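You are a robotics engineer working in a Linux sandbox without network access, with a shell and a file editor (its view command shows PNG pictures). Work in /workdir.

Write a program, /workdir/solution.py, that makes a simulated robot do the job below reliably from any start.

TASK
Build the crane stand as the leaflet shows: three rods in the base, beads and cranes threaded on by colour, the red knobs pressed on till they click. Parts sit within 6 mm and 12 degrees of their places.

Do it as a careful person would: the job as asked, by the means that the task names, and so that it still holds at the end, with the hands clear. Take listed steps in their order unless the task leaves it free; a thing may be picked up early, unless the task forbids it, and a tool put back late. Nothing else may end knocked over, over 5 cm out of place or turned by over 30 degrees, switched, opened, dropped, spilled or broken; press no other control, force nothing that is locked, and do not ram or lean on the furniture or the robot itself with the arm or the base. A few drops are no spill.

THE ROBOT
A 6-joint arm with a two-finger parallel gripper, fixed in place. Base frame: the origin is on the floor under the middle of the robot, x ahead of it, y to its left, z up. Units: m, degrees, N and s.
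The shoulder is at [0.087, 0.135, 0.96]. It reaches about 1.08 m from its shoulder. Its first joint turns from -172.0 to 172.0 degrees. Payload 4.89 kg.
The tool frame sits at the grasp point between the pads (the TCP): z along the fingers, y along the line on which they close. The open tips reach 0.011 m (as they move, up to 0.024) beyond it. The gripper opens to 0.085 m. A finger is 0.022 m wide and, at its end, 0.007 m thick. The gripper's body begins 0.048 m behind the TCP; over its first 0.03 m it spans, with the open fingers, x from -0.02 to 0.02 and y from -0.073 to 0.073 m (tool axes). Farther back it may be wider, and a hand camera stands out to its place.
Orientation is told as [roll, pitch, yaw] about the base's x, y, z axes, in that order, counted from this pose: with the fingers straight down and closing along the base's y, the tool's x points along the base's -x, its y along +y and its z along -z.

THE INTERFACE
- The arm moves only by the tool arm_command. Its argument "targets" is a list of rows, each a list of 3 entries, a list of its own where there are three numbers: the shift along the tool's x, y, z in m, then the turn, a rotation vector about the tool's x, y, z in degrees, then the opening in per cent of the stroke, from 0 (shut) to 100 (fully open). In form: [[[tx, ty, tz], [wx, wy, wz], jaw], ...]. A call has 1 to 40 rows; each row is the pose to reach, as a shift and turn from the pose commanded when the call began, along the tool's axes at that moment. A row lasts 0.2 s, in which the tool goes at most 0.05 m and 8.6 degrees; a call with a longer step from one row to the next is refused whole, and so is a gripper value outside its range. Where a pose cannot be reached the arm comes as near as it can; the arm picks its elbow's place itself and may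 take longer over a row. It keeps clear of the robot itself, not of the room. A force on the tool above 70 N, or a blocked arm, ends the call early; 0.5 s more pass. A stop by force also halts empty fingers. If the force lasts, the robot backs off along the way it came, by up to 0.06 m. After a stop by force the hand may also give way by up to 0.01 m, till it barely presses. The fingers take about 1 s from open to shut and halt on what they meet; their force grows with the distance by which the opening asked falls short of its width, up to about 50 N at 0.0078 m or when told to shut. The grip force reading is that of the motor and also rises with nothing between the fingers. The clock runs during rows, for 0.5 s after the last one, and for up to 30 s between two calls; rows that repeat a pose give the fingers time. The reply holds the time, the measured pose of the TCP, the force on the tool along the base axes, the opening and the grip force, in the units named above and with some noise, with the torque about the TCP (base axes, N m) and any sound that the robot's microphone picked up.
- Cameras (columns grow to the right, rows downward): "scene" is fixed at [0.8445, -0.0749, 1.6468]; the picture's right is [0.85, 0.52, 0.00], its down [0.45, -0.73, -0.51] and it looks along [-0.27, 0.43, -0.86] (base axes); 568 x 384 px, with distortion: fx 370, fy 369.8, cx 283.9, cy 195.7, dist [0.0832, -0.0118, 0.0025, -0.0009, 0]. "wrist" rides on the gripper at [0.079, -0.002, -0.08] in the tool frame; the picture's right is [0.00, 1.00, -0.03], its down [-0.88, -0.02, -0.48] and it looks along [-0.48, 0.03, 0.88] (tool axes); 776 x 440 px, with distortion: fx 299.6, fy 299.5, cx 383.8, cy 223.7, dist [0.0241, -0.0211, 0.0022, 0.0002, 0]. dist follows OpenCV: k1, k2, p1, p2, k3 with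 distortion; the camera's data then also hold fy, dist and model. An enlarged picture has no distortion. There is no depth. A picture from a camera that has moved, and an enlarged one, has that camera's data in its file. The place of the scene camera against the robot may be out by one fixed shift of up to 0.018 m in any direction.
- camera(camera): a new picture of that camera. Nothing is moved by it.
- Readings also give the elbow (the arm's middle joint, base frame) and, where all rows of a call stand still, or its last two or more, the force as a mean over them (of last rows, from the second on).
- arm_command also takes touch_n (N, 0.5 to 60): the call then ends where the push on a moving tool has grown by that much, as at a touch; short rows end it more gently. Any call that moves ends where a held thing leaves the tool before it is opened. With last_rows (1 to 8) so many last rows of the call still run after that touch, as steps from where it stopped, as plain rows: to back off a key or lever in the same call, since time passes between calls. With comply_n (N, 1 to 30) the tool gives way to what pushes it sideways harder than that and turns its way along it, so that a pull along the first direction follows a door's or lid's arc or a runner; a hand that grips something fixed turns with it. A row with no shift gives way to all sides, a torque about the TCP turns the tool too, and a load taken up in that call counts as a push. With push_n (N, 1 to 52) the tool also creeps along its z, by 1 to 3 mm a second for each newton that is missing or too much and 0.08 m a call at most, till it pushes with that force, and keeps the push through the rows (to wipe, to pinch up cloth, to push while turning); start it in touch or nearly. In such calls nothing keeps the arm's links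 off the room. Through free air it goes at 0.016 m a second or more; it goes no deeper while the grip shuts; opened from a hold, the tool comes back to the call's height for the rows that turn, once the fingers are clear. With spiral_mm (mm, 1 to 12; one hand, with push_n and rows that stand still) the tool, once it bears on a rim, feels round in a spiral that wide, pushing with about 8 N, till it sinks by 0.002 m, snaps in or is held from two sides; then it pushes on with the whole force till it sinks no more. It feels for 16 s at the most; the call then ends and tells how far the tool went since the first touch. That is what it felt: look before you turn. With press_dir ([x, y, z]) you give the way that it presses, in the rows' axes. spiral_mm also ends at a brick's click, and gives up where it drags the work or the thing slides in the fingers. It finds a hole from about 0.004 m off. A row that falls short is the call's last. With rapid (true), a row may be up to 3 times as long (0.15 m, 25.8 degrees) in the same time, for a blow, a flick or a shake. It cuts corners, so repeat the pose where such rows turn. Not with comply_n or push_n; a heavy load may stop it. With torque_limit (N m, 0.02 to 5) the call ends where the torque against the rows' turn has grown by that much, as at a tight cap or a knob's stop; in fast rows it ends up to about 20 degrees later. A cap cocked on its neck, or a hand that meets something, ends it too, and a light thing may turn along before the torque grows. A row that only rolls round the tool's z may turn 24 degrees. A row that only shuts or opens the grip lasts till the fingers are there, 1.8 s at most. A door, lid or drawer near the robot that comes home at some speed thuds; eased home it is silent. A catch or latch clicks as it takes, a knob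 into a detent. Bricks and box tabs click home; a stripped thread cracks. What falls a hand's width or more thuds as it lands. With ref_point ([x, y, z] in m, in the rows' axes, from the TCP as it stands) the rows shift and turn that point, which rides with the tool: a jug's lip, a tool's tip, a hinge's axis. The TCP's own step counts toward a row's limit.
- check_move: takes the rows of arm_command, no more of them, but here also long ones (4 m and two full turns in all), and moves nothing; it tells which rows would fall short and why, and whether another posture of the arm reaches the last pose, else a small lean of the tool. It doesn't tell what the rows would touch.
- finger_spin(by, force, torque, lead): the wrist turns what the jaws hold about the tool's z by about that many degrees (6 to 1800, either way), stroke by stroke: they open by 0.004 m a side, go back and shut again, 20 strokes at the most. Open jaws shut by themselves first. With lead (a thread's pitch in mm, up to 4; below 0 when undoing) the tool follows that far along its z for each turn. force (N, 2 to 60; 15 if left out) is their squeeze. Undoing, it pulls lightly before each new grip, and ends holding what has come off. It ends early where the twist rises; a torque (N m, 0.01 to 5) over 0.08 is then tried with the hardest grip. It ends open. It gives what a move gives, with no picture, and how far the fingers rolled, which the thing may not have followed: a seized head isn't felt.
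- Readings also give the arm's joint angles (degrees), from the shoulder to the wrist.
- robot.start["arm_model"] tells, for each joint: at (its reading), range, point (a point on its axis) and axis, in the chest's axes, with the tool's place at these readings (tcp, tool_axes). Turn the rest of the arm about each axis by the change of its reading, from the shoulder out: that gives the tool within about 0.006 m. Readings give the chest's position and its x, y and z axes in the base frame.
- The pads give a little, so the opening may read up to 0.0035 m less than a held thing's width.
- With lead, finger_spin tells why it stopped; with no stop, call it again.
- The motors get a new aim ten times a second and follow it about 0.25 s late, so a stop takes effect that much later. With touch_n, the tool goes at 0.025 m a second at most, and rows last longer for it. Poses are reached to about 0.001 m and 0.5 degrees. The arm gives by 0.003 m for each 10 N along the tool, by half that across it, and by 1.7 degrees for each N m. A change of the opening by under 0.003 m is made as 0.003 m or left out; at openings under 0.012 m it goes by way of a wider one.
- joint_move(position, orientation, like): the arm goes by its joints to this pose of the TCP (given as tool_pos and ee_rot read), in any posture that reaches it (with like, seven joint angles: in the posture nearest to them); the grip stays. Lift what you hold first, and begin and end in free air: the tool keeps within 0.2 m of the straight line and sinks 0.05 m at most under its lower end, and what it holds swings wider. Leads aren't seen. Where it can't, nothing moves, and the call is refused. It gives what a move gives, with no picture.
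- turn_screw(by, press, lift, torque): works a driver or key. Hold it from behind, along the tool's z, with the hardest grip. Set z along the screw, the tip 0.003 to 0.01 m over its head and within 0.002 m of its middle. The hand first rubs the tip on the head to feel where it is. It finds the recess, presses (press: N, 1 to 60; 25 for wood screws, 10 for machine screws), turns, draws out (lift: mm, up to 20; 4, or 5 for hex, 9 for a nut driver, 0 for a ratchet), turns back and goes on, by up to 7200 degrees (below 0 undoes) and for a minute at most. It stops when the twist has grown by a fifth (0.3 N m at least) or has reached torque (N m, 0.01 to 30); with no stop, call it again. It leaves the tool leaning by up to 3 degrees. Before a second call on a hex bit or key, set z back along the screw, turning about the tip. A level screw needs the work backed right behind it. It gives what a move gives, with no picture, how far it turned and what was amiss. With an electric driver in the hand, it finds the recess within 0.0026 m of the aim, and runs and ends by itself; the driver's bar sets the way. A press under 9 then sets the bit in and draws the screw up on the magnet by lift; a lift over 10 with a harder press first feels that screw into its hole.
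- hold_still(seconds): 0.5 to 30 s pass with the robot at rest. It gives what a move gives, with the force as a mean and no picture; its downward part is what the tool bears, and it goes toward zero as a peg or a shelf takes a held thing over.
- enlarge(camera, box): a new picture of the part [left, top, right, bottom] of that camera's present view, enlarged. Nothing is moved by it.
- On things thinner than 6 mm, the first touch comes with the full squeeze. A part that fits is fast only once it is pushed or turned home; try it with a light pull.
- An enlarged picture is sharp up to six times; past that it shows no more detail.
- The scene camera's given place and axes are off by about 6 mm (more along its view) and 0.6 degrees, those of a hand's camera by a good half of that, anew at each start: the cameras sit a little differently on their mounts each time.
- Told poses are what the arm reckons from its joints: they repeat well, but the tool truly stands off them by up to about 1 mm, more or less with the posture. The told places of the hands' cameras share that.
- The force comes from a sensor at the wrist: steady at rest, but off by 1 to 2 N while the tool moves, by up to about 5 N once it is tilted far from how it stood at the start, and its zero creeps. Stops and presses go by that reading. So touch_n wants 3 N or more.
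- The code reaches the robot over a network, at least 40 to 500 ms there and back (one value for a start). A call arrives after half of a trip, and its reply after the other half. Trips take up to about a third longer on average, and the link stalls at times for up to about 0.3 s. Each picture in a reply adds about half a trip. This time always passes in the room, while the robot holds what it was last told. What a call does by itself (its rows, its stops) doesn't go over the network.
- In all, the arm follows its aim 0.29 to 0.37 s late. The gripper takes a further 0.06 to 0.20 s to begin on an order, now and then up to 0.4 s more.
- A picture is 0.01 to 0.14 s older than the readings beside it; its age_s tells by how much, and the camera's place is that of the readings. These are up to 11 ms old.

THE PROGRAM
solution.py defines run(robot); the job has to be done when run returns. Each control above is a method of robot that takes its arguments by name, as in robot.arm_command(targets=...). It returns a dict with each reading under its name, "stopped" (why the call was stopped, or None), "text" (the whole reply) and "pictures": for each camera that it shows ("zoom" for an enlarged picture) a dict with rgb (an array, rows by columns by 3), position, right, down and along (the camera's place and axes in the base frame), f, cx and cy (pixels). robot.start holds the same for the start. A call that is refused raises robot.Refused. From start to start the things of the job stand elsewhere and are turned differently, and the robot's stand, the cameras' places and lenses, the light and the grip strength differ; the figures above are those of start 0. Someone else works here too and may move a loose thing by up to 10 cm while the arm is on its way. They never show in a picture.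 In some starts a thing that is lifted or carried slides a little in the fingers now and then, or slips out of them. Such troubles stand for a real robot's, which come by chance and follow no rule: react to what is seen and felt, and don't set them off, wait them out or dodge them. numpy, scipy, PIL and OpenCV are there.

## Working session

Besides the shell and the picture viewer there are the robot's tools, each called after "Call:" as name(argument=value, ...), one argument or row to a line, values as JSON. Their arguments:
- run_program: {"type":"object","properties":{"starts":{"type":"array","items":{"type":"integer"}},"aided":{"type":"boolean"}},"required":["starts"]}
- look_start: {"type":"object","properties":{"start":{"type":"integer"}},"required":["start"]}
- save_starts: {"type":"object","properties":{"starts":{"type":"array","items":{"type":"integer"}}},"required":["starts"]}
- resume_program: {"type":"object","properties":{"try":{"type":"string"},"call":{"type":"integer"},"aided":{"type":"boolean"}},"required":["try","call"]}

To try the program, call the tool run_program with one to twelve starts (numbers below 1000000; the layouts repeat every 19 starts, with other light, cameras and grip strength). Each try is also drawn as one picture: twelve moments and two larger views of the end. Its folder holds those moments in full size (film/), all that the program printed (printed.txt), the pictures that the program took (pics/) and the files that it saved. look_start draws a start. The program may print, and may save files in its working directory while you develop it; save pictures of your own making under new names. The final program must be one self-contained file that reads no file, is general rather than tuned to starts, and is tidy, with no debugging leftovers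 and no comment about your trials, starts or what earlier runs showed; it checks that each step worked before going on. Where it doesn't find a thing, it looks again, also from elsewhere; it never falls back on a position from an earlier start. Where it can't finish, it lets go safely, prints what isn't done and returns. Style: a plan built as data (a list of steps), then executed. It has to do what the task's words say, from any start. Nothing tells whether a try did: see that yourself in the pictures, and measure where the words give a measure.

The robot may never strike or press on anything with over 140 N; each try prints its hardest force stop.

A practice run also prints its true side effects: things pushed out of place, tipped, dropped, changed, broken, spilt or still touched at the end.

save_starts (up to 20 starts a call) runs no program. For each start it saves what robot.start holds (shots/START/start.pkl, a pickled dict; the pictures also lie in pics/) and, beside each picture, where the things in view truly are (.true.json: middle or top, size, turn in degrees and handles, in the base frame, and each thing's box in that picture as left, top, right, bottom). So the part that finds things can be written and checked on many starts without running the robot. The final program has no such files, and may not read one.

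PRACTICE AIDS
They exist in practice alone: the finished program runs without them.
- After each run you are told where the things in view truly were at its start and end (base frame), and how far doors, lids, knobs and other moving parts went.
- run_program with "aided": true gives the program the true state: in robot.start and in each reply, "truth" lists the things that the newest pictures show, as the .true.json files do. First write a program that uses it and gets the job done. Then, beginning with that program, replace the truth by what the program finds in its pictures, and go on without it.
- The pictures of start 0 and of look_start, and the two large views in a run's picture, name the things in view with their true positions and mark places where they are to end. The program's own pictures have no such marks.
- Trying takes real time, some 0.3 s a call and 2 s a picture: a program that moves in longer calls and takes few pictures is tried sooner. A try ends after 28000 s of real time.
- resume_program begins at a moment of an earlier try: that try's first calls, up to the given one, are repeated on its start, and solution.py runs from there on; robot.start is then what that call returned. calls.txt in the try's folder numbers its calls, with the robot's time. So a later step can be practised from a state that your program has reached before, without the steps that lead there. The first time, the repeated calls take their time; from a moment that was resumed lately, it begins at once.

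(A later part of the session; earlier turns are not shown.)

```bash
cd /workdir && wc -l src/*.py dev/*.py && cat build.sh && cat src/a_geom.py src/b_shapes.py
```

```text
   119 src/a_geom.py
   163 src/b_shapes.py
   268 src/c_vision.py
   135 src/d_survey.py
   220 src/e_parts.py
   185 src/f_arm.py
   175 src/g_bench.py
   196 src/h_plan.py
   234 src/i_scout.py
   280 src/j_job.py
    57 dev/arm1.py
    19 dev/e1.py
    21 dev/e2.py
    46 dev/e3.py
    28 dev/e4.py
    21 dev/e5.py
    22 dev/e6.py
    23 dev/e7.py
    60 dev/lib0.py
   102 dev/trace.py
  2374 total
#!/bin/bash
# build.sh [final]
cd /workdir
cat src/*.py > solution.py
[ "$1" = final ] || cat dev/trace.py >> solution.py
python -m pyflakes solution.py 2>/dev/null | grep -v "redefinition of unused '_'"; python -c "import ast;ast.parse(open('/workdir/solution.py').read())"; wc -l solution.py
"""Builds the crane stand that the leaflet shows.

The wrist camera finds the base and the parts and reads the cranes' colours off
the leaflet. The job is then written down as a list of steps, and each step is
carried out and checked before the next one begins.
"""
import itertools
from contextlib import suppress
from dataclasses import dataclass
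from functools import cached_property, lru_cache

import cv2
import numpy as np
from scipy import ndimage
from scipy.optimize import linear_sum_assignment
from scipy.spatial.transform import Rotation

MM = 0.001
X_AXIS, Y_AXIS, UP = np.eye(3)


class Setback(Exception):
    """An attempt went wrong in a way that a new attempt may put right."""


class Slipped(Setback):
    """The held part has left the fingers."""


class CannotFinish(Exception):
    """The job cannot be carried on."""


# ---------------------------------------------------------------- geometry

def norm(v):
    return np.linalg.norm(v, axis=-1)


def unit(v):
    v = np.asarray(v, float)
    return v / np.maximum(norm(v), 1e-12)[..., None]


def ramp(value, zero_at, one_at):
    return np.clip((value - zero_at) / (one_at - zero_at), 0, 1)


def wrap(degrees):
    return (degrees + 180.0) % 360.0 - 180.0


def bearing(v):
    return np.degrees(np.arctan2(v[..., 1], v[..., 0]))


def heading(degrees):
    a = np.radians(degrees)
    return np.stack([np.cos(a), np.sin(a), np.zeros_like(a)], -1)


def angle_between(a, b):
    return np.degrees(np.arccos(np.clip(np.sum(unit(a) * unit(b), -1), -1, 1)))


def pose(position=(0, 0, 0), axes=None):
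    """A 4 x 4 matrix for a place and an orientation."""
    T = np.eye(4)
    T[:3, 3] = position
    if axes is not None:
        T[:3, :3] = axes
    return T


def turn(axis, degrees):
    return pose(axes=Rotation.from_rotvec(unit(axis) * np.radians(degrees)).as_matrix())


def inverse(T):
    return pose(-T[:3, :3].T @ T[:3, 3], T[:3, :3].T)


def apply(T, points):
    return np.asarray(points, float) @ T[:3, :3].T + T[:3, 3]


def shifted(T, offset):
    return pose(T[:3, 3] + offset, T[:3, :3])


def swing(a, b):
    """The smallest rotation (3 x 3) that takes direction a to direction b."""
    axis = np.cross(a, b)
    if norm(axis) < 1e-9:
        axis = np.cross(a, [0.36, 0.48, 0.8])
    return turn(axis, angle_between(a, b))[:3, :3]


def turn_vector(R):
    return Rotation.from_matrix(R).as_rotvec(degrees=True)


def line_points(a, b, spacing):
    a, b = np.asarray(a, float), np.asarray(b, float)
    return np.linspace(a, b, int(np.ceil(norm(b - a) / spacing)) + 1)


def meet_rays(origins, directions):
    """The point nearest to a set of rays."""
    across = np.eye(3) - directions[:, :, None] * directions[:, None, :]
    return np.linalg.solve(across.sum(0) + 1e-9 * np.eye(3),
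                           np.einsum("nij,nj->i", across, origins))


def hand_axes(camera_side, tilt=0.0):
    """Fingers down, camera toward a bearing; a positive tilt lifts the camera."""
    return (turn(UP, camera_side) @ turn(X_AXIS, 180) @ turn(Y_AXIS, tilt))[:3, :3]


# ---------------------------------------------------------------- shapes
# Sizes are in mm at scale 1; the kit's true scale is measured on the base.

BASE_SIZE = (300.0, 70.3, 26.6)
HOLE_PITCH, HOLE_DEPTH = 111.8, 19.0
LENGTH = {"rod": 140.0, "bead": 24.7, "crane": 30.0, "knob": 19.7, "ring": 15.0, "peg": 8.0}
GRIP_WIDTH = {"rod": 3.6, "bead": 15.0, "crane": 10.7, "knob": 17.0, "ring": 24.0, "peg": 4.0}
FOOT_LENGTH, KNOB_SET_DEPTH, MAT_THICKNESS = 19.0, 7.5, 7.5
PROFILES = {
    "rod": [(0, 0), (3.0, 0), (3.8, 1), (3.8, FOOT_LENGTH), (1.8, FOOT_LENGTH),
            (1.8, 138.2), (0.9, 140), (0, 140)],
    "bead": [(2.4, 0.9), (3.3, 0), (6, 0), (7.5, 6.2), (7.5, 18.5), (6, 24.7),
             (3.3, 24.7), (2.4, 23.8), (2.4, 0.9)],
    "knob": [(0, 8), (2.4, 8), (2.4, 0.9), (3.3, 0), (6.4, 0),
             (8.5, 5), (8.5, 14.7), (6.4, 19.7), (0, 19.7)],
    "ring": [(4.2, 0), (12, 0), (12, 15), (5, 15), (4.2, 14), (4.2, 0)],
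    "peg": [(0, 0), (2, 0), (2, 7.4), (1.4, 8), (0, 8)],
}
CRANE_HUES = {"red": 1.0, "orange": 29.0, "yellow": 55.0, "green": 119.0,
              "blue": 220.0, "purple": 271.0}
BRASS_HUE = 42.0
# On the leaflet: the sheet's corners, and the lower, the upper and the top-view cranes.
SHEET = ((-310, -46), (113, 258))
DRAWN_CRANES = np.array([(-235, 15), (-199, 5), (-162, -4), (-235, 32), (-199, 23), (-162, 13),
                         (-68, 14), (0, 14), (68, 14)])


class Shape:
    """A triangle mesh that tells which of its edges a camera sees."""

    def __init__(self, triangles_mm, scale=1.0):
        corners = np.round(np.asarray(triangles_mm, float), 4)
        area = norm(np.cross(corners[:, 1] - corners[:, 0], corners[:, 2] - corners[:, 0]))
        self.triangles = corners[area > 1e-6] * MM * scale
        self.vertices, index = np.unique(self.triangles.reshape(-1, 3), axis=0,
                                         return_inverse=True)
        flanks = {}
        for a, b, c in index.reshape(-1, 3).tolist():
            for i, j, k in ((a, b, c), (b, c, a), (c, a, b)):
                flanks.setdefault((min(i, j), max(i, j)), []).append(k)
        self.edges = self.vertices[[[i, j, k[0], k[-1]] for (i, j), k in flanks.items()]]
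        a, b, c, d = self.edges.transpose(1, 0, 2)
        self.sharp = angle_between(np.cross(b - a, c - a), np.cross(d - a, b - a)) > 35

    def hides(self, eye, points, slack=0.4 * MM):
        """Which of the points lie behind the mesh as seen from the eye."""
        a, b, c = (self.triangles - eye).transpose(1, 0, 2)
        volume = np.sum(np.cross(a, b) * c, 1)
        rays = unit(points - eye)
        u, v, w = (rays @ (np.cross(p, q).T * np.sign(volume))
                   for p, q in ((a, b), (b, c), (c, a)))
        behind = (u + v + w) * (norm(points - eye) - slack)[:, None] > np.abs(volume)
        return ((u >= 0) & (v >= 0) & (w >= 0) & behind).any(1)

    def outline(self, eye, count):
        """Points on the visible edges, the directions across them (into the
        shape), and whether each lies on the rim against the background."""
        a, b, c, d = (self.edges - eye).transpose(1, 0, 2)
        across = unit(np.cross(a, b))
        across *= np.where(np.sum(across * c, 1) < 0, -1, 1)[:, None]
        contour = np.sum(across * d, 1) > 0
        length = np.cumsum(norm(unit(a) - unit(b)) * (contour | self.sharp))
        marks = (np.arange(count) + 0.5) / count * length[-1]
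        edge = np.searchsorted(length, marks)
        share = (length[edge] - marks) / np.diff(length, prepend=0)[edge]
        points = eye + a[edge] + share[:, None] * (b[edge] - a[edge])
        seen = ~self.hides(eye, points)
        points, across = points[seen], across[edge][seen]
        return points, across, ~self.hides(eye, points - 0.3 * MM * across, slack=-1.0)

    def surface(self, spacing):
        """Points spread over the mesh."""
        clouds = []
        for a, b, c in self.triangles:
            n = int(np.ceil(max(norm(b - a), norm(c - a), norm(c - b)) / spacing))
            u, v = np.mgrid[:n + 1, :n + 1].reshape(2, -1, 1) / n
            clouds.append((a + u * (b - a) + v * (c - a))[(u + v)[:, 0] < 1.001])
        cloud = np.vstack([self.vertices] + clouds)
        return cloud[np.unique(np.round(cloud / spacing), axis=0, return_index=True)[1]]


def quad(a, b, c, d):
    return [[a, b, c], [a, c, d]]


def lathe(profile, centre=(0, 0, 0), sides=36):
    spokes = heading(np.arange(sides + 1) * 360 / sides)
    rings = [centre + r * spokes + z * UP for r, z in profile]
    return [t for low, high in zip(rings, rings[1:]) for k in range(sides)
            for t in quad(low[k], low[k + 1], high[k + 1], high[k])]


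def cuboid(low, high):
    c = list(itertools.product(*zip(low, high)))
    faces = ((0, 1, 3, 2), (4, 5, 7, 6), (0, 1, 5, 4), (2, 3, 7, 6), (0, 2, 6, 4), (1, 3, 7, 5))
    return [t for face in faces for t in quad(*(c[k] for k in face))]


def crane_mesh():
    """Origin at the lower end of the tube, head toward +x."""
    mesh = lathe([(5.35, 13), (5.35, 30), (3.3, 30), (2.4, 29.1), (2.4, 13)], sides=24)
    for y in (1, -1):
        wing_tip = (0, 51.1 * y, 25.7)
        mesh.append([(-14.9, 17 * y, 18.6), (14.9, 17 * y, 18.6), wing_tip])
        mesh += quad((-10.6, 6.8 * y, 10.8), (10.6, 6.8 * y, 10.8),
                     (14.9, 17 * y, 18.6), (-14.9, 17 * y, 18.6))
        mesh += quad((-10.6, 6.8 * y, 10.8), (10.6, 6.8 * y, 10.8),
                     (6.5, 6.8 * y, 0), (-6.5, 6.8 * y, 0))
        mesh.append([(-10.6, 6.8 * y, 10.8), (10.6, 6.8 * y, 10.8), (0, 0, 14)])
        for x, end in ((1, (30.5, 0, 38.8)), (-1, (-38.3, 0, 44.8))):
            root, flank = (10.6 * x, 6.8 * y, 10.8), (11.5 * x, 4.2 * y, 8.5)
            nape, knee, heel = (10.6 * x, 0, 13), (17.2 * x, 0, 5.1), (6.5 * x, 6.8 * y, 0)
            mesh += [[root, nape, (0, 0, 14)], [root, nape, flank], [root, flank, heel],
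                     [heel, flank, knee], [nape, flank, end], [knee, flank, end]]
    return mesh + [[(30.5, 0, 38.8), (40.6, 0, 31.5), (28.5, 0, 34.5)]]


def base_mesh():
    """Origin in the middle of the top face, length along x."""
    length, width, height = BASE_SIZE
    return cuboid((-length / 2, -width / 2, -height), (length / 2, width / 2, 0))


def rod_end_mesh(length):
    """The upper end of a rod, with the origin at its tip."""
    return lathe([(1.8, -length), (1.8, -1.8), (0.9, 0), (0, 0)], sides=16)


def sheet_mesh():
    (left, bottom), (right, top) = SHEET
    return quad((left, bottom, 0), (right, bottom, 0), (right, top, 0), (left, top, 0))


def hole_mesh():
    return lathe([(5.35, 0), (4, -1.35), (4, -HOLE_DEPTH)])


def finger_reach(gap):
    """How far the fingertips stand out beyond the TCP at this opening (m)."""
    return 0.024 - 0.057 * (1 - np.sqrt(1 - (gap / 0.114 - 0.1045) ** 2))


FINGERTIP_BOXES = [0, 1, 4, 5]


def finger_boxes(gap):
    """Boxes (mm, tool frame) round each pad, the finger's back and its links."""
    h, t = gap / 2 / MM, finger_reach(gap) / MM
    boxes = np.array([[(-11, h, t - 37.5), (11, h + 7.5, t)],
                      [(-8, h + 7, t - 42), (8, h + 16.5, t - 6)],
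                      [(-20, h + 2, t - 60), (20, h + 34, t - 40)],
                      [(-20, min(h + 2, 14), -78), (20, 60 + 0.31 * h, t - 56)]])
    return np.concatenate([boxes, np.sort(boxes * (1, -1, 1), axis=1)])


def pad_mesh(gap):
    """The grey sides of both pads, which the wrist camera faces."""
    inner, end = gap / 2 / MM + 1.45, finger_reach(gap) / MM - 2.2
    return [t for y in (1, -1) for t in quad(
        (11, inner * y, end), (11, (inner + 5.1) * y, end),
        (11, (inner + 5.1) * y, end - 34.3), (11, inner * y, end - 34.3))]
```

```bash
cd /workdir && cat src/c_vision.py src/e_parts.py
```

```text
# ---------------------------------------------------------------- pictures

@lru_cache(maxsize=64)
def finger_shape(gap):
    return Shape([t for low, high in finger_boxes(gap) for t in cuboid(low - 0.3, high + 0.3)])


class Picture:
    """A wrist picture without distortion, and where camera and hand stood."""

    def __init__(self, shot, camera, hand, gap, cast=(1, 1, 1)):
        self.rgb, self.f = shot["rgb"], shot["f"]
        self.centre = np.array([shot["cx"], shot["cy"]])
        if "dist" in shot:
            lens = np.array([[self.f, 0, shot["cx"]], [0, shot["fy"], shot["cy"]], [0, 0, 1]])
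            square = lens.copy()
            square[1, 1] = self.f
            maps = cv2.initUndistortRectifyMap(lens, np.array(shot["dist"], float), None, square,
                                               self.rgb.shape[1::-1], cv2.CV_32FC1)
            self.rgb = cv2.remap(self.rgb, *maps, cv2.INTER_CUBIC, borderMode=cv2.BORDER_REPLICATE)
        self.size = np.array(self.rgb.shape[1::-1])
        self.camera, self.hand, self.gap, self.cast = camera, hand, gap, np.float32(cast)
        self.smooth = cv2.GaussianBlur(self.rgb.astype(np.float32), (0, 0), 1.0) / self.cast
        self.fingers = finger_shape(round(gap, 4))

    def coarse(self, point, pixels_per_mm):
        """This picture with no more than the given detail at a point."""
        factor = int(round(self.pixels_per_metre(point) * MM / pixels_per_mm))
        if factor < 2:
            return self
        width, height = self.size // factor
        rgb = cv2.resize(self.rgb[:height * factor, :width * factor], (width, height),
                         interpolation=cv2.INTER_AREA)
        cx, cy = (self.centre + 0.5) / factor - 0.5
        return Picture({"rgb": rgb, "f": self.f / factor, "cx": cx, "cy": cy},
                       self.camera, self.hand, self.gap, self.cast)

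    def in_tool_frame(self):
        shot = {"rgb": self.rgb, "f": self.f, "cx": self.centre[0], "cy": self.centre[1]}
        return Picture(shot, inverse(self.hand) @ self.camera, pose(), self.gap, self.cast)

    @property
    def eye(self):
        return self.camera[:3, 3]

    def project(self, points):
        p = apply(inverse(self.camera), points)
        return self.centre + self.f * p[..., :2] / np.maximum(p[..., 2:], 1e-3)

    def rays(self, pixels):
        flat = (np.asarray(pixels, float) - self.centre) / self.f
        return unit(np.insert(flat, 2, 1, axis=-1)) @ self.camera[:3, :3].T

    def on_level(self, pixels, height):
        rays = self.rays(pixels)
        return self.eye + rays * (height - self.eye[2]) / np.minimum(rays[..., 2:], -1e-3)

    def pixels_per_metre(self, point):
        return self.f / max(apply(inverse(self.camera), point)[2], 0.02)

    def frames(self, pixels, margin=2):
        return ((pixels >= margin) & (pixels < self.size - 1 - margin)).all(-1)

    def shows(self, points, margin=2):
        """Which points are in the picture and not behind a finger."""
        points = np.atleast_2d(points)
        return self.frames(self.project(points), margin) & ~self.fingers.hides(
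            apply(inverse(self.hand), self.eye), apply(inverse(self.hand), points))

    def silhouette(self, shape, place):
        mask = np.zeros(self.rgb.shape[:2], np.uint8)
        for corners in np.clip(self.project(apply(place, shape.triangles)), -8000, 8000):
            cv2.fillConvexPoly(mask, np.round(corners).astype(np.int32), 1)
        return mask

    @cached_property
    def clear(self):
        """1 where no finger is in the way."""
        hidden = cv2.dilate(self.silhouette(self.fingers, self.hand), np.ones((7, 7)))
        return 1 - hidden.astype(np.float32)

    @cached_property
    def shade(self):
        """Log brightness, counted from the picture's median."""
        shade = np.log(self.smooth.mean(2) + 8)
        return shade - np.median(shade[self.clear > 0])

    def dark_spots(self, near, size):
        """How much each pixel belongs to a dark patch that is smaller than this size, 0 to 1."""
        width = int(size * self.pixels_per_metre(near)) | 1
        disc = cv2.getStructuringElement(cv2.MORPH_ELLIPSE, (width, width))
        return ramp(cv2.morphologyEx(self.shade, cv2.MORPH_BLACKHAT, disc), 0.05, 0.5)

    @cached_property
    def hsv(self):
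        return cv2.split(cv2.cvtColor(self.smooth, cv2.COLOR_RGB2HSV))

    def likeness(self, hue, spread=14.0, printed=False):
        """How much each pixel looks like a strong colour of this hue, 0 to 1.

        Warm hues lie close together and near to that of wood, so they are judged more strictly.
        """
        h, s, v = self.hsv
        palest = 0.22 if printed else 0.4 if 15 < hue < 90 else 0.28
        off = np.abs(wrap(h - hue)) / (spread if hue < 90 else 2 * spread)
        return ramp(off, 1.33, 0.67) * ramp(s, palest, palest + 0.17) * ramp(v, 15, 30)


def sample(image, pixels):
    """The image's values at these (sub)pixels."""
    flat = np.asarray(pixels, np.float32).reshape(-1, 2)
    grid = np.resize(flat, (len(flat) // 1024 + 1, 1024, 2))
    values = cv2.remap(image, grid, None, cv2.INTER_LINEAR, borderMode=cv2.BORDER_REPLICATE)
    values = values.reshape((-1,) + image.shape[2:])[:len(flat)]
    return values.reshape(np.shape(pixels)[:-1] + image.shape[2:])


# ---------------------------------------------------------------- fitting shapes to pictures

@dataclass
class Fit:
    """A fitted place. score and worst are the share of the shape's edges that was seen, in
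    all and in the worst picture; evidence counts the edges seen against those missed."""
    place: np.ndarray
    score: float
    worst: float = 0.0
    evidence: float = -np.inf
    scale: float = 1.0


class Match:
    """The edges of one shape, laid over one picture; others are (shape, place) in its way."""

    def __init__(self, shape, picture, hue=None, others=()):
        self.shape, self.picture, self.others = shape, picture, others
        self.colour = None if hue is None else picture.likeness(hue, 20.0)
        self.points = self.pixels = self.normals = self.rim = None

    def lay(self, place, count=260):
        picture = self.picture
        points, across, rim = self.shape.outline(
            apply(np.linalg.inv(place), picture.eye), count)
        world = apply(place, points)
        keep = self.visible(world)
        self.points, self.rim = points[keep], rim[keep]
        self.pixels = picture.project(world[keep])
        along = np.cross(across[keep] @ place[:3, :3].T, unit(world[keep] - picture.eye))
        self.normals = unit(picture.project(world[keep] + MM * along) - self.pixels) @ [[0, 1], [-1, 0]]

    def visible(self, points):
        keep = self.picture.shows(points)
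        for shape, place in self.others:
            local = inverse(place)
            keep &= ~shape.hides(apply(local, self.picture.eye), apply(local, points))
        return keep

    def strength(self, pixels):
        """Edge contrast at pixels (points by tries), raw and as a merit from 0 to 1."""
        normals, image = self.normals[:, None], self.picture.smooth
        tangents = normals[..., ::-1] * (1, -1)
        contrast = norm(sample(image, pixels + normals) - sample(image, pixels - normals))
        askew = norm(sample(image, pixels + tangents) - sample(image, pixels - tangents))
        clean = np.maximum(contrast - askew, 0)
        merit = clean / (clean + 10)
        if self.colour is not None:
            rise = sample(self.colour, pixels + 3 * normals) - sample(self.colour, pixels - 4 * normals)
            merit *= np.where(self.rim[:, None], 0.45 + 0.55 * np.clip(2 * rise, -0.5, 1), 1)
        return contrast, merit

    def snap(self, reach):
        """Each point's offset to the likeliest edge across it, and that edge's merit."""
        offsets = np.arange(-int(reach) - 1, int(reach) + 2)
        contrast, merit = self.strength(
            self.pixels[:, None] + offsets[:, None] * self.normals[:, None])
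        left, mid, right = contrast[:, :-2], contrast[:, 1:-1], contrast[:, 2:]
        merit = merit[:, 1:-1] * ((mid >= left) & (mid > right))
        pick = (np.arange(len(merit)),
                np.argmax(merit * np.exp(-0.7 * (offsets[1:-1] / reach) ** 2), 1))
        fraction = (right - left) / np.maximum(2 * (2 * mid - left - right), 1e-6)
        return offsets[1:-1][pick[1]] + np.clip(fraction[pick], -1, 1), merit[pick]


def scan(matches, guess, reach, step):
    """The guess, shifted within a box (half sizes in m) to where most of its edges are seen."""
    ticks = [np.arange(-round(r / step), round(r / step) + 1) * step for r in np.broadcast_to(reach, 3)]
    offsets = np.stack(np.meshgrid(*ticks), -1).reshape(-1, 3)
    merit = -norm(offsets)
    for match in matches:
        match.lay(guess, 70)
        if len(match.points):
            points = apply(guess, match.points)[:, None] + offsets
            merit = merit + match.strength(match.picture.project(points))[1].sum(0)
    return shifted(guess, offsets[np.argmax(merit)])


def refine(matches, guess, shift_sd, turn_sd, reaches=(10, 5, 3, 2), frame=None, scale_sd=0.0):
    """Moves a shape from a guessed place until its edges lie on the pictures' edges.

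    shift_sd (m) and turn_sd (degrees) say how far off the guess may be along and
    about the axes of `frame`, which by default are the base's, at the shape's origin.
    """
    frame = pose(guess[:3, 3]) if frame is None else frame
    spread = np.r_[np.broadcast_to(shift_sd, 3), np.radians(np.broadcast_to(turn_sd, 3)), scale_sd]
    local, state = inverse(frame) @ guess, np.zeros(7)

    def moved():
        x = state * spread
        return pose(x[:3], Rotation.from_rotvec(x[3:6]).as_matrix() * (1 + x[6])) @ local

    for reach in reaches:
        planes = []
        for match in matches:
            match.lay(frame @ moved())
            if len(match.points) < 8:
                continue
            offset, merit = match.snap(reach)
            picture, found = match.picture, match.pixels + offset[:, None] * match.normals
            normal = unit(np.cross(picture.rays(found),
                                   picture.rays(found + match.normals[:, ::-1] * (1, -1))))
            depth = apply(inverse(picture.camera) @ frame @ moved(), match.points)[:, 2:]
            normal = normal @ frame[:3, :3] * picture.f / depth
            planes.append((match.points, normal, normal @ apply(inverse(frame), picture.eye), merit))
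        if not planes:
            return Fit(guess, 0.0)
        points, normal, level, merit = (np.concatenate(column) for column in zip(*planes))
        for softness in (reach, reach / 2, reach / 4, reach / 4):
            at = apply(moved(), points)
            miss, lever = np.sum(normal * at, 1) - level, at - (state * spread)[:3]
            slope = np.c_[normal, np.cross(lever, normal), np.sum(lever * normal, 1)] * spread
            weighted = slope.T * merit ** 2 / (1 + (miss / softness) ** 2) ** 2
            state -= np.linalg.solve(weighted @ slope + np.eye(7), weighted @ miss + state)
    place, scale = frame @ moved(), 1 + state[6] * scale_sd
    hits = np.minimum(2 * merit, 1) * (np.abs(miss) < 1.5)
    worst = min(part.mean() for part in np.split(hits, np.cumsum([len(p[0]) for p in planes])[:-1]))
    return Fit(pose(place[:3, 3], place[:3, :3] / scale), hits.mean(), worst, np.sum(hits - 0.4), scale)


class PadMatch(Match):
    """The pads' light sides against the dark fingers."""

    def __init__(self, picture):
        super().__init__(Shape(pad_mesh(picture.gap)), picture)

    def visible(self, points):
        return self.picture.frames(self.picture.project(points))

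    def strength(self, pixels):
        contrast, merit = super().strength(pixels)
        step, image = 1.5 * self.normals[:, None], self.picture.smooth
        rise = (sample(image, pixels + step) - sample(image, pixels - step)).sum(-1)
        return contrast, merit * np.where(rise > 0, 1, 0.2)


def fit_pads(pictures):
    """Where the pads are seen, in pictures whose camera is given in the tool frame."""
    rough = [PadMatch(picture.coarse(np.zeros(3), 1.3)) for picture in pictures]
    guess = refine(rough, scan(rough, pose(), 13 * MM, MM), 3 * MM, 0, (3, 2)).place
    return refine([PadMatch(picture) for picture in pictures], guess, 3 * MM, 0.15, (6, 4, 3, 2))


def colour_cast(picture, pads):
    """The light's colour, as a factor for each channel. Only half of the grey pads' tint
    is counted, since the table throws its own colour on them."""
    middles = np.reshape(pad_mesh(picture.gap), (-1, 3, 3)).mean(1) * MM
    grey = sample(cv2.blur(picture.smooth, (7, 7)), picture.project(apply(pads, middles))).mean(0)
    return np.sqrt(grey / grey.mean())


# ---------------------------------------------------------------- finding parts

GOOD_FIT, FAIR_FIT, CLEAR_EVIDENCE = 0.55, 0.4, 95


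class Sort:
    """One sort of part: its shape, its colour and the ways in which it can rest."""

    def __init__(self, kind, scale, colour=None):
        self.kind, self.name = kind, f"{colour} {kind}" if colour else kind
        self.hue = {"rod": BRASS_HUE, "knob": CRANE_HUES["red"]}.get(kind, CRANE_HUES.get(colour))
        self.shape = Shape(crane_mesh() if kind == "crane" else lathe(PROFILES[kind]), scale)
        self.length, self.width = LENGTH[kind] * MM * scale, GRIP_WIDTH[kind] * MM * scale
        self.skin = self.shape.surface(3 * MM)
        leans, step = {"crane": ([turn(X_AXIS, a) for a in (0, 31, -31)], 10),
                       "rod": ([turn(Y_AXIS, 91)], 1), "ring": ([], 360), "peg": ([], 360)
                       }.get(kind, ([turn(Y_AXIS, 90)], 30))
        self.rests = [np.array([turn(UP, yaw) for yaw in range(0, 360, step)]) @ self.rested(lean)
                      for lean in leans]
        self.end_over_end = pose(self.length * UP) @ turn(X_AXIS, 180)
        self.lookalikes = [pose()] + {"crane": [turn(UP, 180)], "knob": [self.end_over_end]}.get(kind, [])

    def rested(self, lean):
        corners = apply(lean, self.shape.vertices)
        return shifted(lean, -np.r_[apply(lean, self.skin).mean(0)[:2], corners[:, 2].min()])

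    def looks(self, picture, near):
        """How much each pixel looks like such a part, 0 to 1."""
        if self.kind in ("crane", "knob"):
            return picture.likeness(self.hue)
        window = min(int(4 * self.width * picture.pixels_per_metre(near)) | 3, 151)
        around = cv2.medianBlur(np.ascontiguousarray(picture.rgb), window) / picture.cast
        red, green, blue = cv2.split(np.log((picture.smooth + 8) / (around + 8)))
        warmer = (red + green) / 2 - blue
        if self.kind == "bead":
            return (ramp(np.abs(blue) + np.maximum(-warmer, 0), 0.07, 0.3) * ramp(green, -0.7, -0.4)
                    * ramp(picture.hsv[1], 0.42, 0.3))
        if self.kind == "rod":
            return ramp(warmer, 0.07, 0.4)
        return ramp(red, 0.05, 0.3) * ramp(warmer, 0.06, 0.26)


@dataclass(eq=False)
class Part:
    """A part and its place; one that is not sure may be a trick of the eye."""
    sort: Sort
    place: np.ndarray
    sure: bool = True

    @property
    def middle(self):
        return apply(self.place, self.sort.length / 2 * UP)

    @property
    def lowest(self):
        return apply(self.place, self.sort.shape.vertices)[:, 2].min()

    @property
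    def upright(self):
        return self.place[2, 2] > 0.98


def consensus(pictures, images, points):
    """How far the pictures that show each point agree that their image is lit there."""
    values, seen = seen_from_above(pictures, images, points)
    return ((np.sqrt(np.abs(values)) * seen).sum(0) / np.maximum(seen.sum(0), 2)) ** 2


def standing_guesses(sort, pictures, looks, centre, radius):
    """Likely places of standing rods, told by their shafts, and of beads, told by their bores."""
    step = 1.5 * MM
    grid = level_grid(centre, radius, step)
    if sort.kind == "rod":
        wide = [cv2.dilate(image, np.ones((3, 3))) for image in looks]
        votes = np.mean([consensus(pictures, wide, grid + share * sort.length * UP)
                         for share in np.linspace(0.15, 0.95, 7)], 0)
        return [[pose(grid[at])] for at in peaks(votes, 12 * MM / step, 0.25, 8)]
    if sort.kind == "bead":
        bores = [picture.dark_spots(centre, 9 * MM) for picture in pictures]
        rises = np.arange(-12, 10, 3.5) * MM
        votes = [consensus(pictures, bores, grid + (sort.length + rise) * UP) for rise in rises]
        return [[pose(grid[at] + rises[np.argmax(votes, 0)[at]] * UP)]
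                for at in peaks(np.max(votes, 0), 14 * MM / step, 0.08, 20)]
    return []


def without_ridges(votes, reach):
    """A map in which spots stay, while lines and areas that run on for this many cells fade."""
    steps = np.round(reach * heading(np.arange(0.0, 180, 15))[:, :2])
    ridges = [np.minimum(ndimage.shift(votes, s, order=0), ndimage.shift(votes, -s, order=0))
              for s in steps]
    return votes - 0.8 * np.max(ridges, 0)


def resting_guesses(sort, pictures, looks, centre, radius, fallen):
    """Groups of likely places of parts, told by patches of their colour."""
    if sort.kind == "rod" and not fallen:
        return
    step = (4 if sort.kind == "crane" else 1.5) * MM
    grid = level_grid(centre, radius, step)
    height, blur, floor, stray = {"crane": (18, 14, 0.25, 12), "rod": (3, 30, 0.02, 36),
                                  "ring": (12, 9, 0.2, 0), "peg": (6, 1.5, 0.2, 0)
                                  }.get(sort.kind, (10, 5, 0.15, 3))
    lit = consensus(pictures, looks, grid + height * MM * UP).astype(np.float32)
    votes = cv2.GaussianBlur(lit, (0, 0), blur * MM / step)
    if sort.kind != "rod":
        votes = without_ridges(votes, 4.5 * blur * MM / step)
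    skin = sort.skin[::len(sort.skin) // 60 + 1]
    for at in peaks(votes, 3 * blur * MM / step, floor, 16):
        group = [] if sort.kind in ("crane", "rod") else [pose(grid[at])]
        near = (norm(grid - grid[at]) <= stray * MM) * (lit + 0.01)
        spots = grid.reshape(-1, 3)[np.argsort(-near, axis=None)[:min(90, np.count_nonzero(near))]]
        for rests in sort.rests if fallen or sort.kind == "crane" else ():
            clouds = np.einsum("nij,kj->nki", rests[:, :3, :3], skin) + rests[:, None, :3, 3]
            fill = consensus(pictures, looks, clouds[:, None] + spots[:, None]).mean(-1)
            for half in np.split(np.arange(len(rests)), 2):
                which, spot = np.unravel_index(np.argmax(fill[half]), fill[half].shape)
                group.append(shifted(rests[half[which]], spots[spot]))
        yield group


def settle(sort, matches, guess, reaches):
    """Fits a part near a guessed place; an upright one is taken to stand nearly straight."""
    shift_sd, turn_sd = 6 * MM, (6, 6, 10)
    if Part(sort, guess).upright:
        shift_sd, turn_sd = {"crane": (6 * MM, (2, 2, 10)), "rod": ((6 * MM, 6 * MM, 0), (1, 1, 0))
                             }.get(sort.kind, (6 * MM, (0.1, 0.1, 0)))
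    return refine(matches, guess, shift_sd, turn_sd, reaches, pose(Part(sort, guess).middle))


def home_in(sort, matches, guess, reach):
    """Fits a part whose place is guessed only to within a box."""
    if sort.kind == "rod" and Part(sort, guess).upright:
        reach = np.multiply(reach, (1, 1, 0))
    return settle(sort, matches, scan(matches, guess, reach, 1.5 * MM), (5, 3, 2, 2))


def find_parts(sort, pictures, centre, radius, others=(), fallen=False, expected=()):
    """Fits of the parts of this sort within a radius, the clearest first."""
    pictures = [picture.coarse(centre, 1.3) for picture in pictures]
    matches = [Match(sort.shape, picture, sort.hue, others) for picture in pictures]
    looks = [sort.looks(picture, centre) for picture in pictures]
    for (image, picture), other in itertools.product(zip(looks, pictures), others):
        image[picture.silhouette(*other) > 0] = 0
    groups = [*([part.place] for part in expected),
              *standing_guesses(sort, pictures, looks, centre, radius),
              *resting_guesses(sort, pictures, looks, centre, radius, fallen)]
    fits = [max((home_in(sort, matches, guess, np.array([6, 6, 10]) * MM) for guess in group),
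                key=lambda fit: fit.score) for group in groups]
    distinct = []
    for fit in sorted(fits, key=lambda fit: -fit.evidence):
        part, fill = Part(sort, fit.place), consensus(pictures, looks, apply(fit.place, sort.skin))
        if (fit.score > GOOD_FIT and (sort.kind != "bead" or fill.mean() > 0.25)
                and not any(overlap(part, Part(sort, other.place)) for other in distinct)):
            distinct.append(fit)
    return distinct


def overlap(a, b):
    """Whether two sightings are too close together to be two parts."""
    along, across = np.split(np.abs(apply(inverse(a.place), b.middle) - a.sort.length / 2 * UP)[::-1], [1])
    return along[0] < 0.8 * a.sort.length and norm(across) < max(0.9 * a.sort.width, 9 * MM)


def measure_part(part, pictures, others=()):
    """The exact fit of a part that is expected in these close pictures, or None."""
    sort, foot = part.sort, np.r_[part.middle[:2], part.lowest]
    radius = 0.06 if sort.kind == "crane" else 0.03
    fits = [fit for fit in find_parts(sort, pictures, foot, radius, others, not part.upright, [part])
            if norm(Part(sort, fit.place).middle - part.middle) < 0.016]
    if not fits:
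        return None
    sharp = [Match(sort.shape, p.coarse(part.middle, 3.5), sort.hue, others) for p in pictures]
    fit = max((settle(sort, sharp, fits[0].place @ way, (5, 3, 2, 2)) for way in sort.lookalikes),
              key=lambda fit: fit.evidence)
    if sort.kind == "rod" and part.upright:
        to_tip = pose(sort.length * UP)
        tip = measure_tip(fit.place @ to_tip, 14, pictures, (2 * MM, 2 * MM, 12 * MM))
        fit = Fit(tip.place @ inverse(to_tip), tip.score, tip.worst)
    return fit if fit.worst > FAIR_FIT else None


def measure_tip(guess, length_mm, pictures, reach):
    """The fit of a rod's upper end."""
    return measure_shape(Shape(rod_end_mesh(length_mm)), BRASS_HUE, guess, pictures, reach)


def measure_shape(shape, hue, guess, pictures, reach):
    """The fit of a shape whose place is known within a box, and its orientation nearly."""
    rough, sharp = ([Match(shape, picture.coarse(guess[:3, 3], detail), hue) for picture in pictures]
                    for detail in (1.6, 4))
    return refine(sharp, scan(rough, guess, reach, 0.7 * MM), np.minimum(reach, 2 * MM) / 2,
                  (0.5, 0.5, 0), (4, 3, 2))


def fit_in_hand(load, pictures):
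    """The place of a held part: as it was gripped, unless it has clearly slid along the pads."""
    sort, axis = load.sort, load.place[:3, 2]
    grip = load.place[:3, 3] + axis * ((0.016 * UP - load.place[:3, 3]) @ axis)
    frame = pose(grip, np.array([np.cross(Y_AXIS, axis), Y_AXIS, axis]).T)
    rough, sharp = ([Match(sort.shape, picture.coarse(load.middle, detail), sort.hue) for picture in pictures]
                    for detail in (1.6, 4))
    spin = 4 * (sort.kind == "crane")

    def fitted(guess, slide):
        for matches, reaches in ((rough, (6, 4, 2)), (sharp, (4, 3, 2))):
            fit = refine(matches, guess, (slide, 0.05 * MM, slide), (0.2, 2, spin), reaches, frame)
            guess = fit.place
        return fit

    kept, slid = fitted(load.place, 0.05 * MM), []
    pitches = range(-10, 11, 2) if sort.kind == "rod" else (-14, 0, 14)
    for pitch, twist in itertools.product(pitches, {-5 * spin, 0, 5 * spin}):
        guess = frame @ turn(Y_AXIS, pitch) @ turn(UP, twist) @ inverse(frame) @ load.place
        slid.append(fitted(scan(rough, guess, (0, 0, 10 * MM), MM), 0.3 * MM))
    slid = max(slid, key=lambda fit: fit.evidence)
    fit = slid if slid.score > kept.score + 0.12 else kept
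    return fit.place if fit.score > FAIR_FIT else load.place
```

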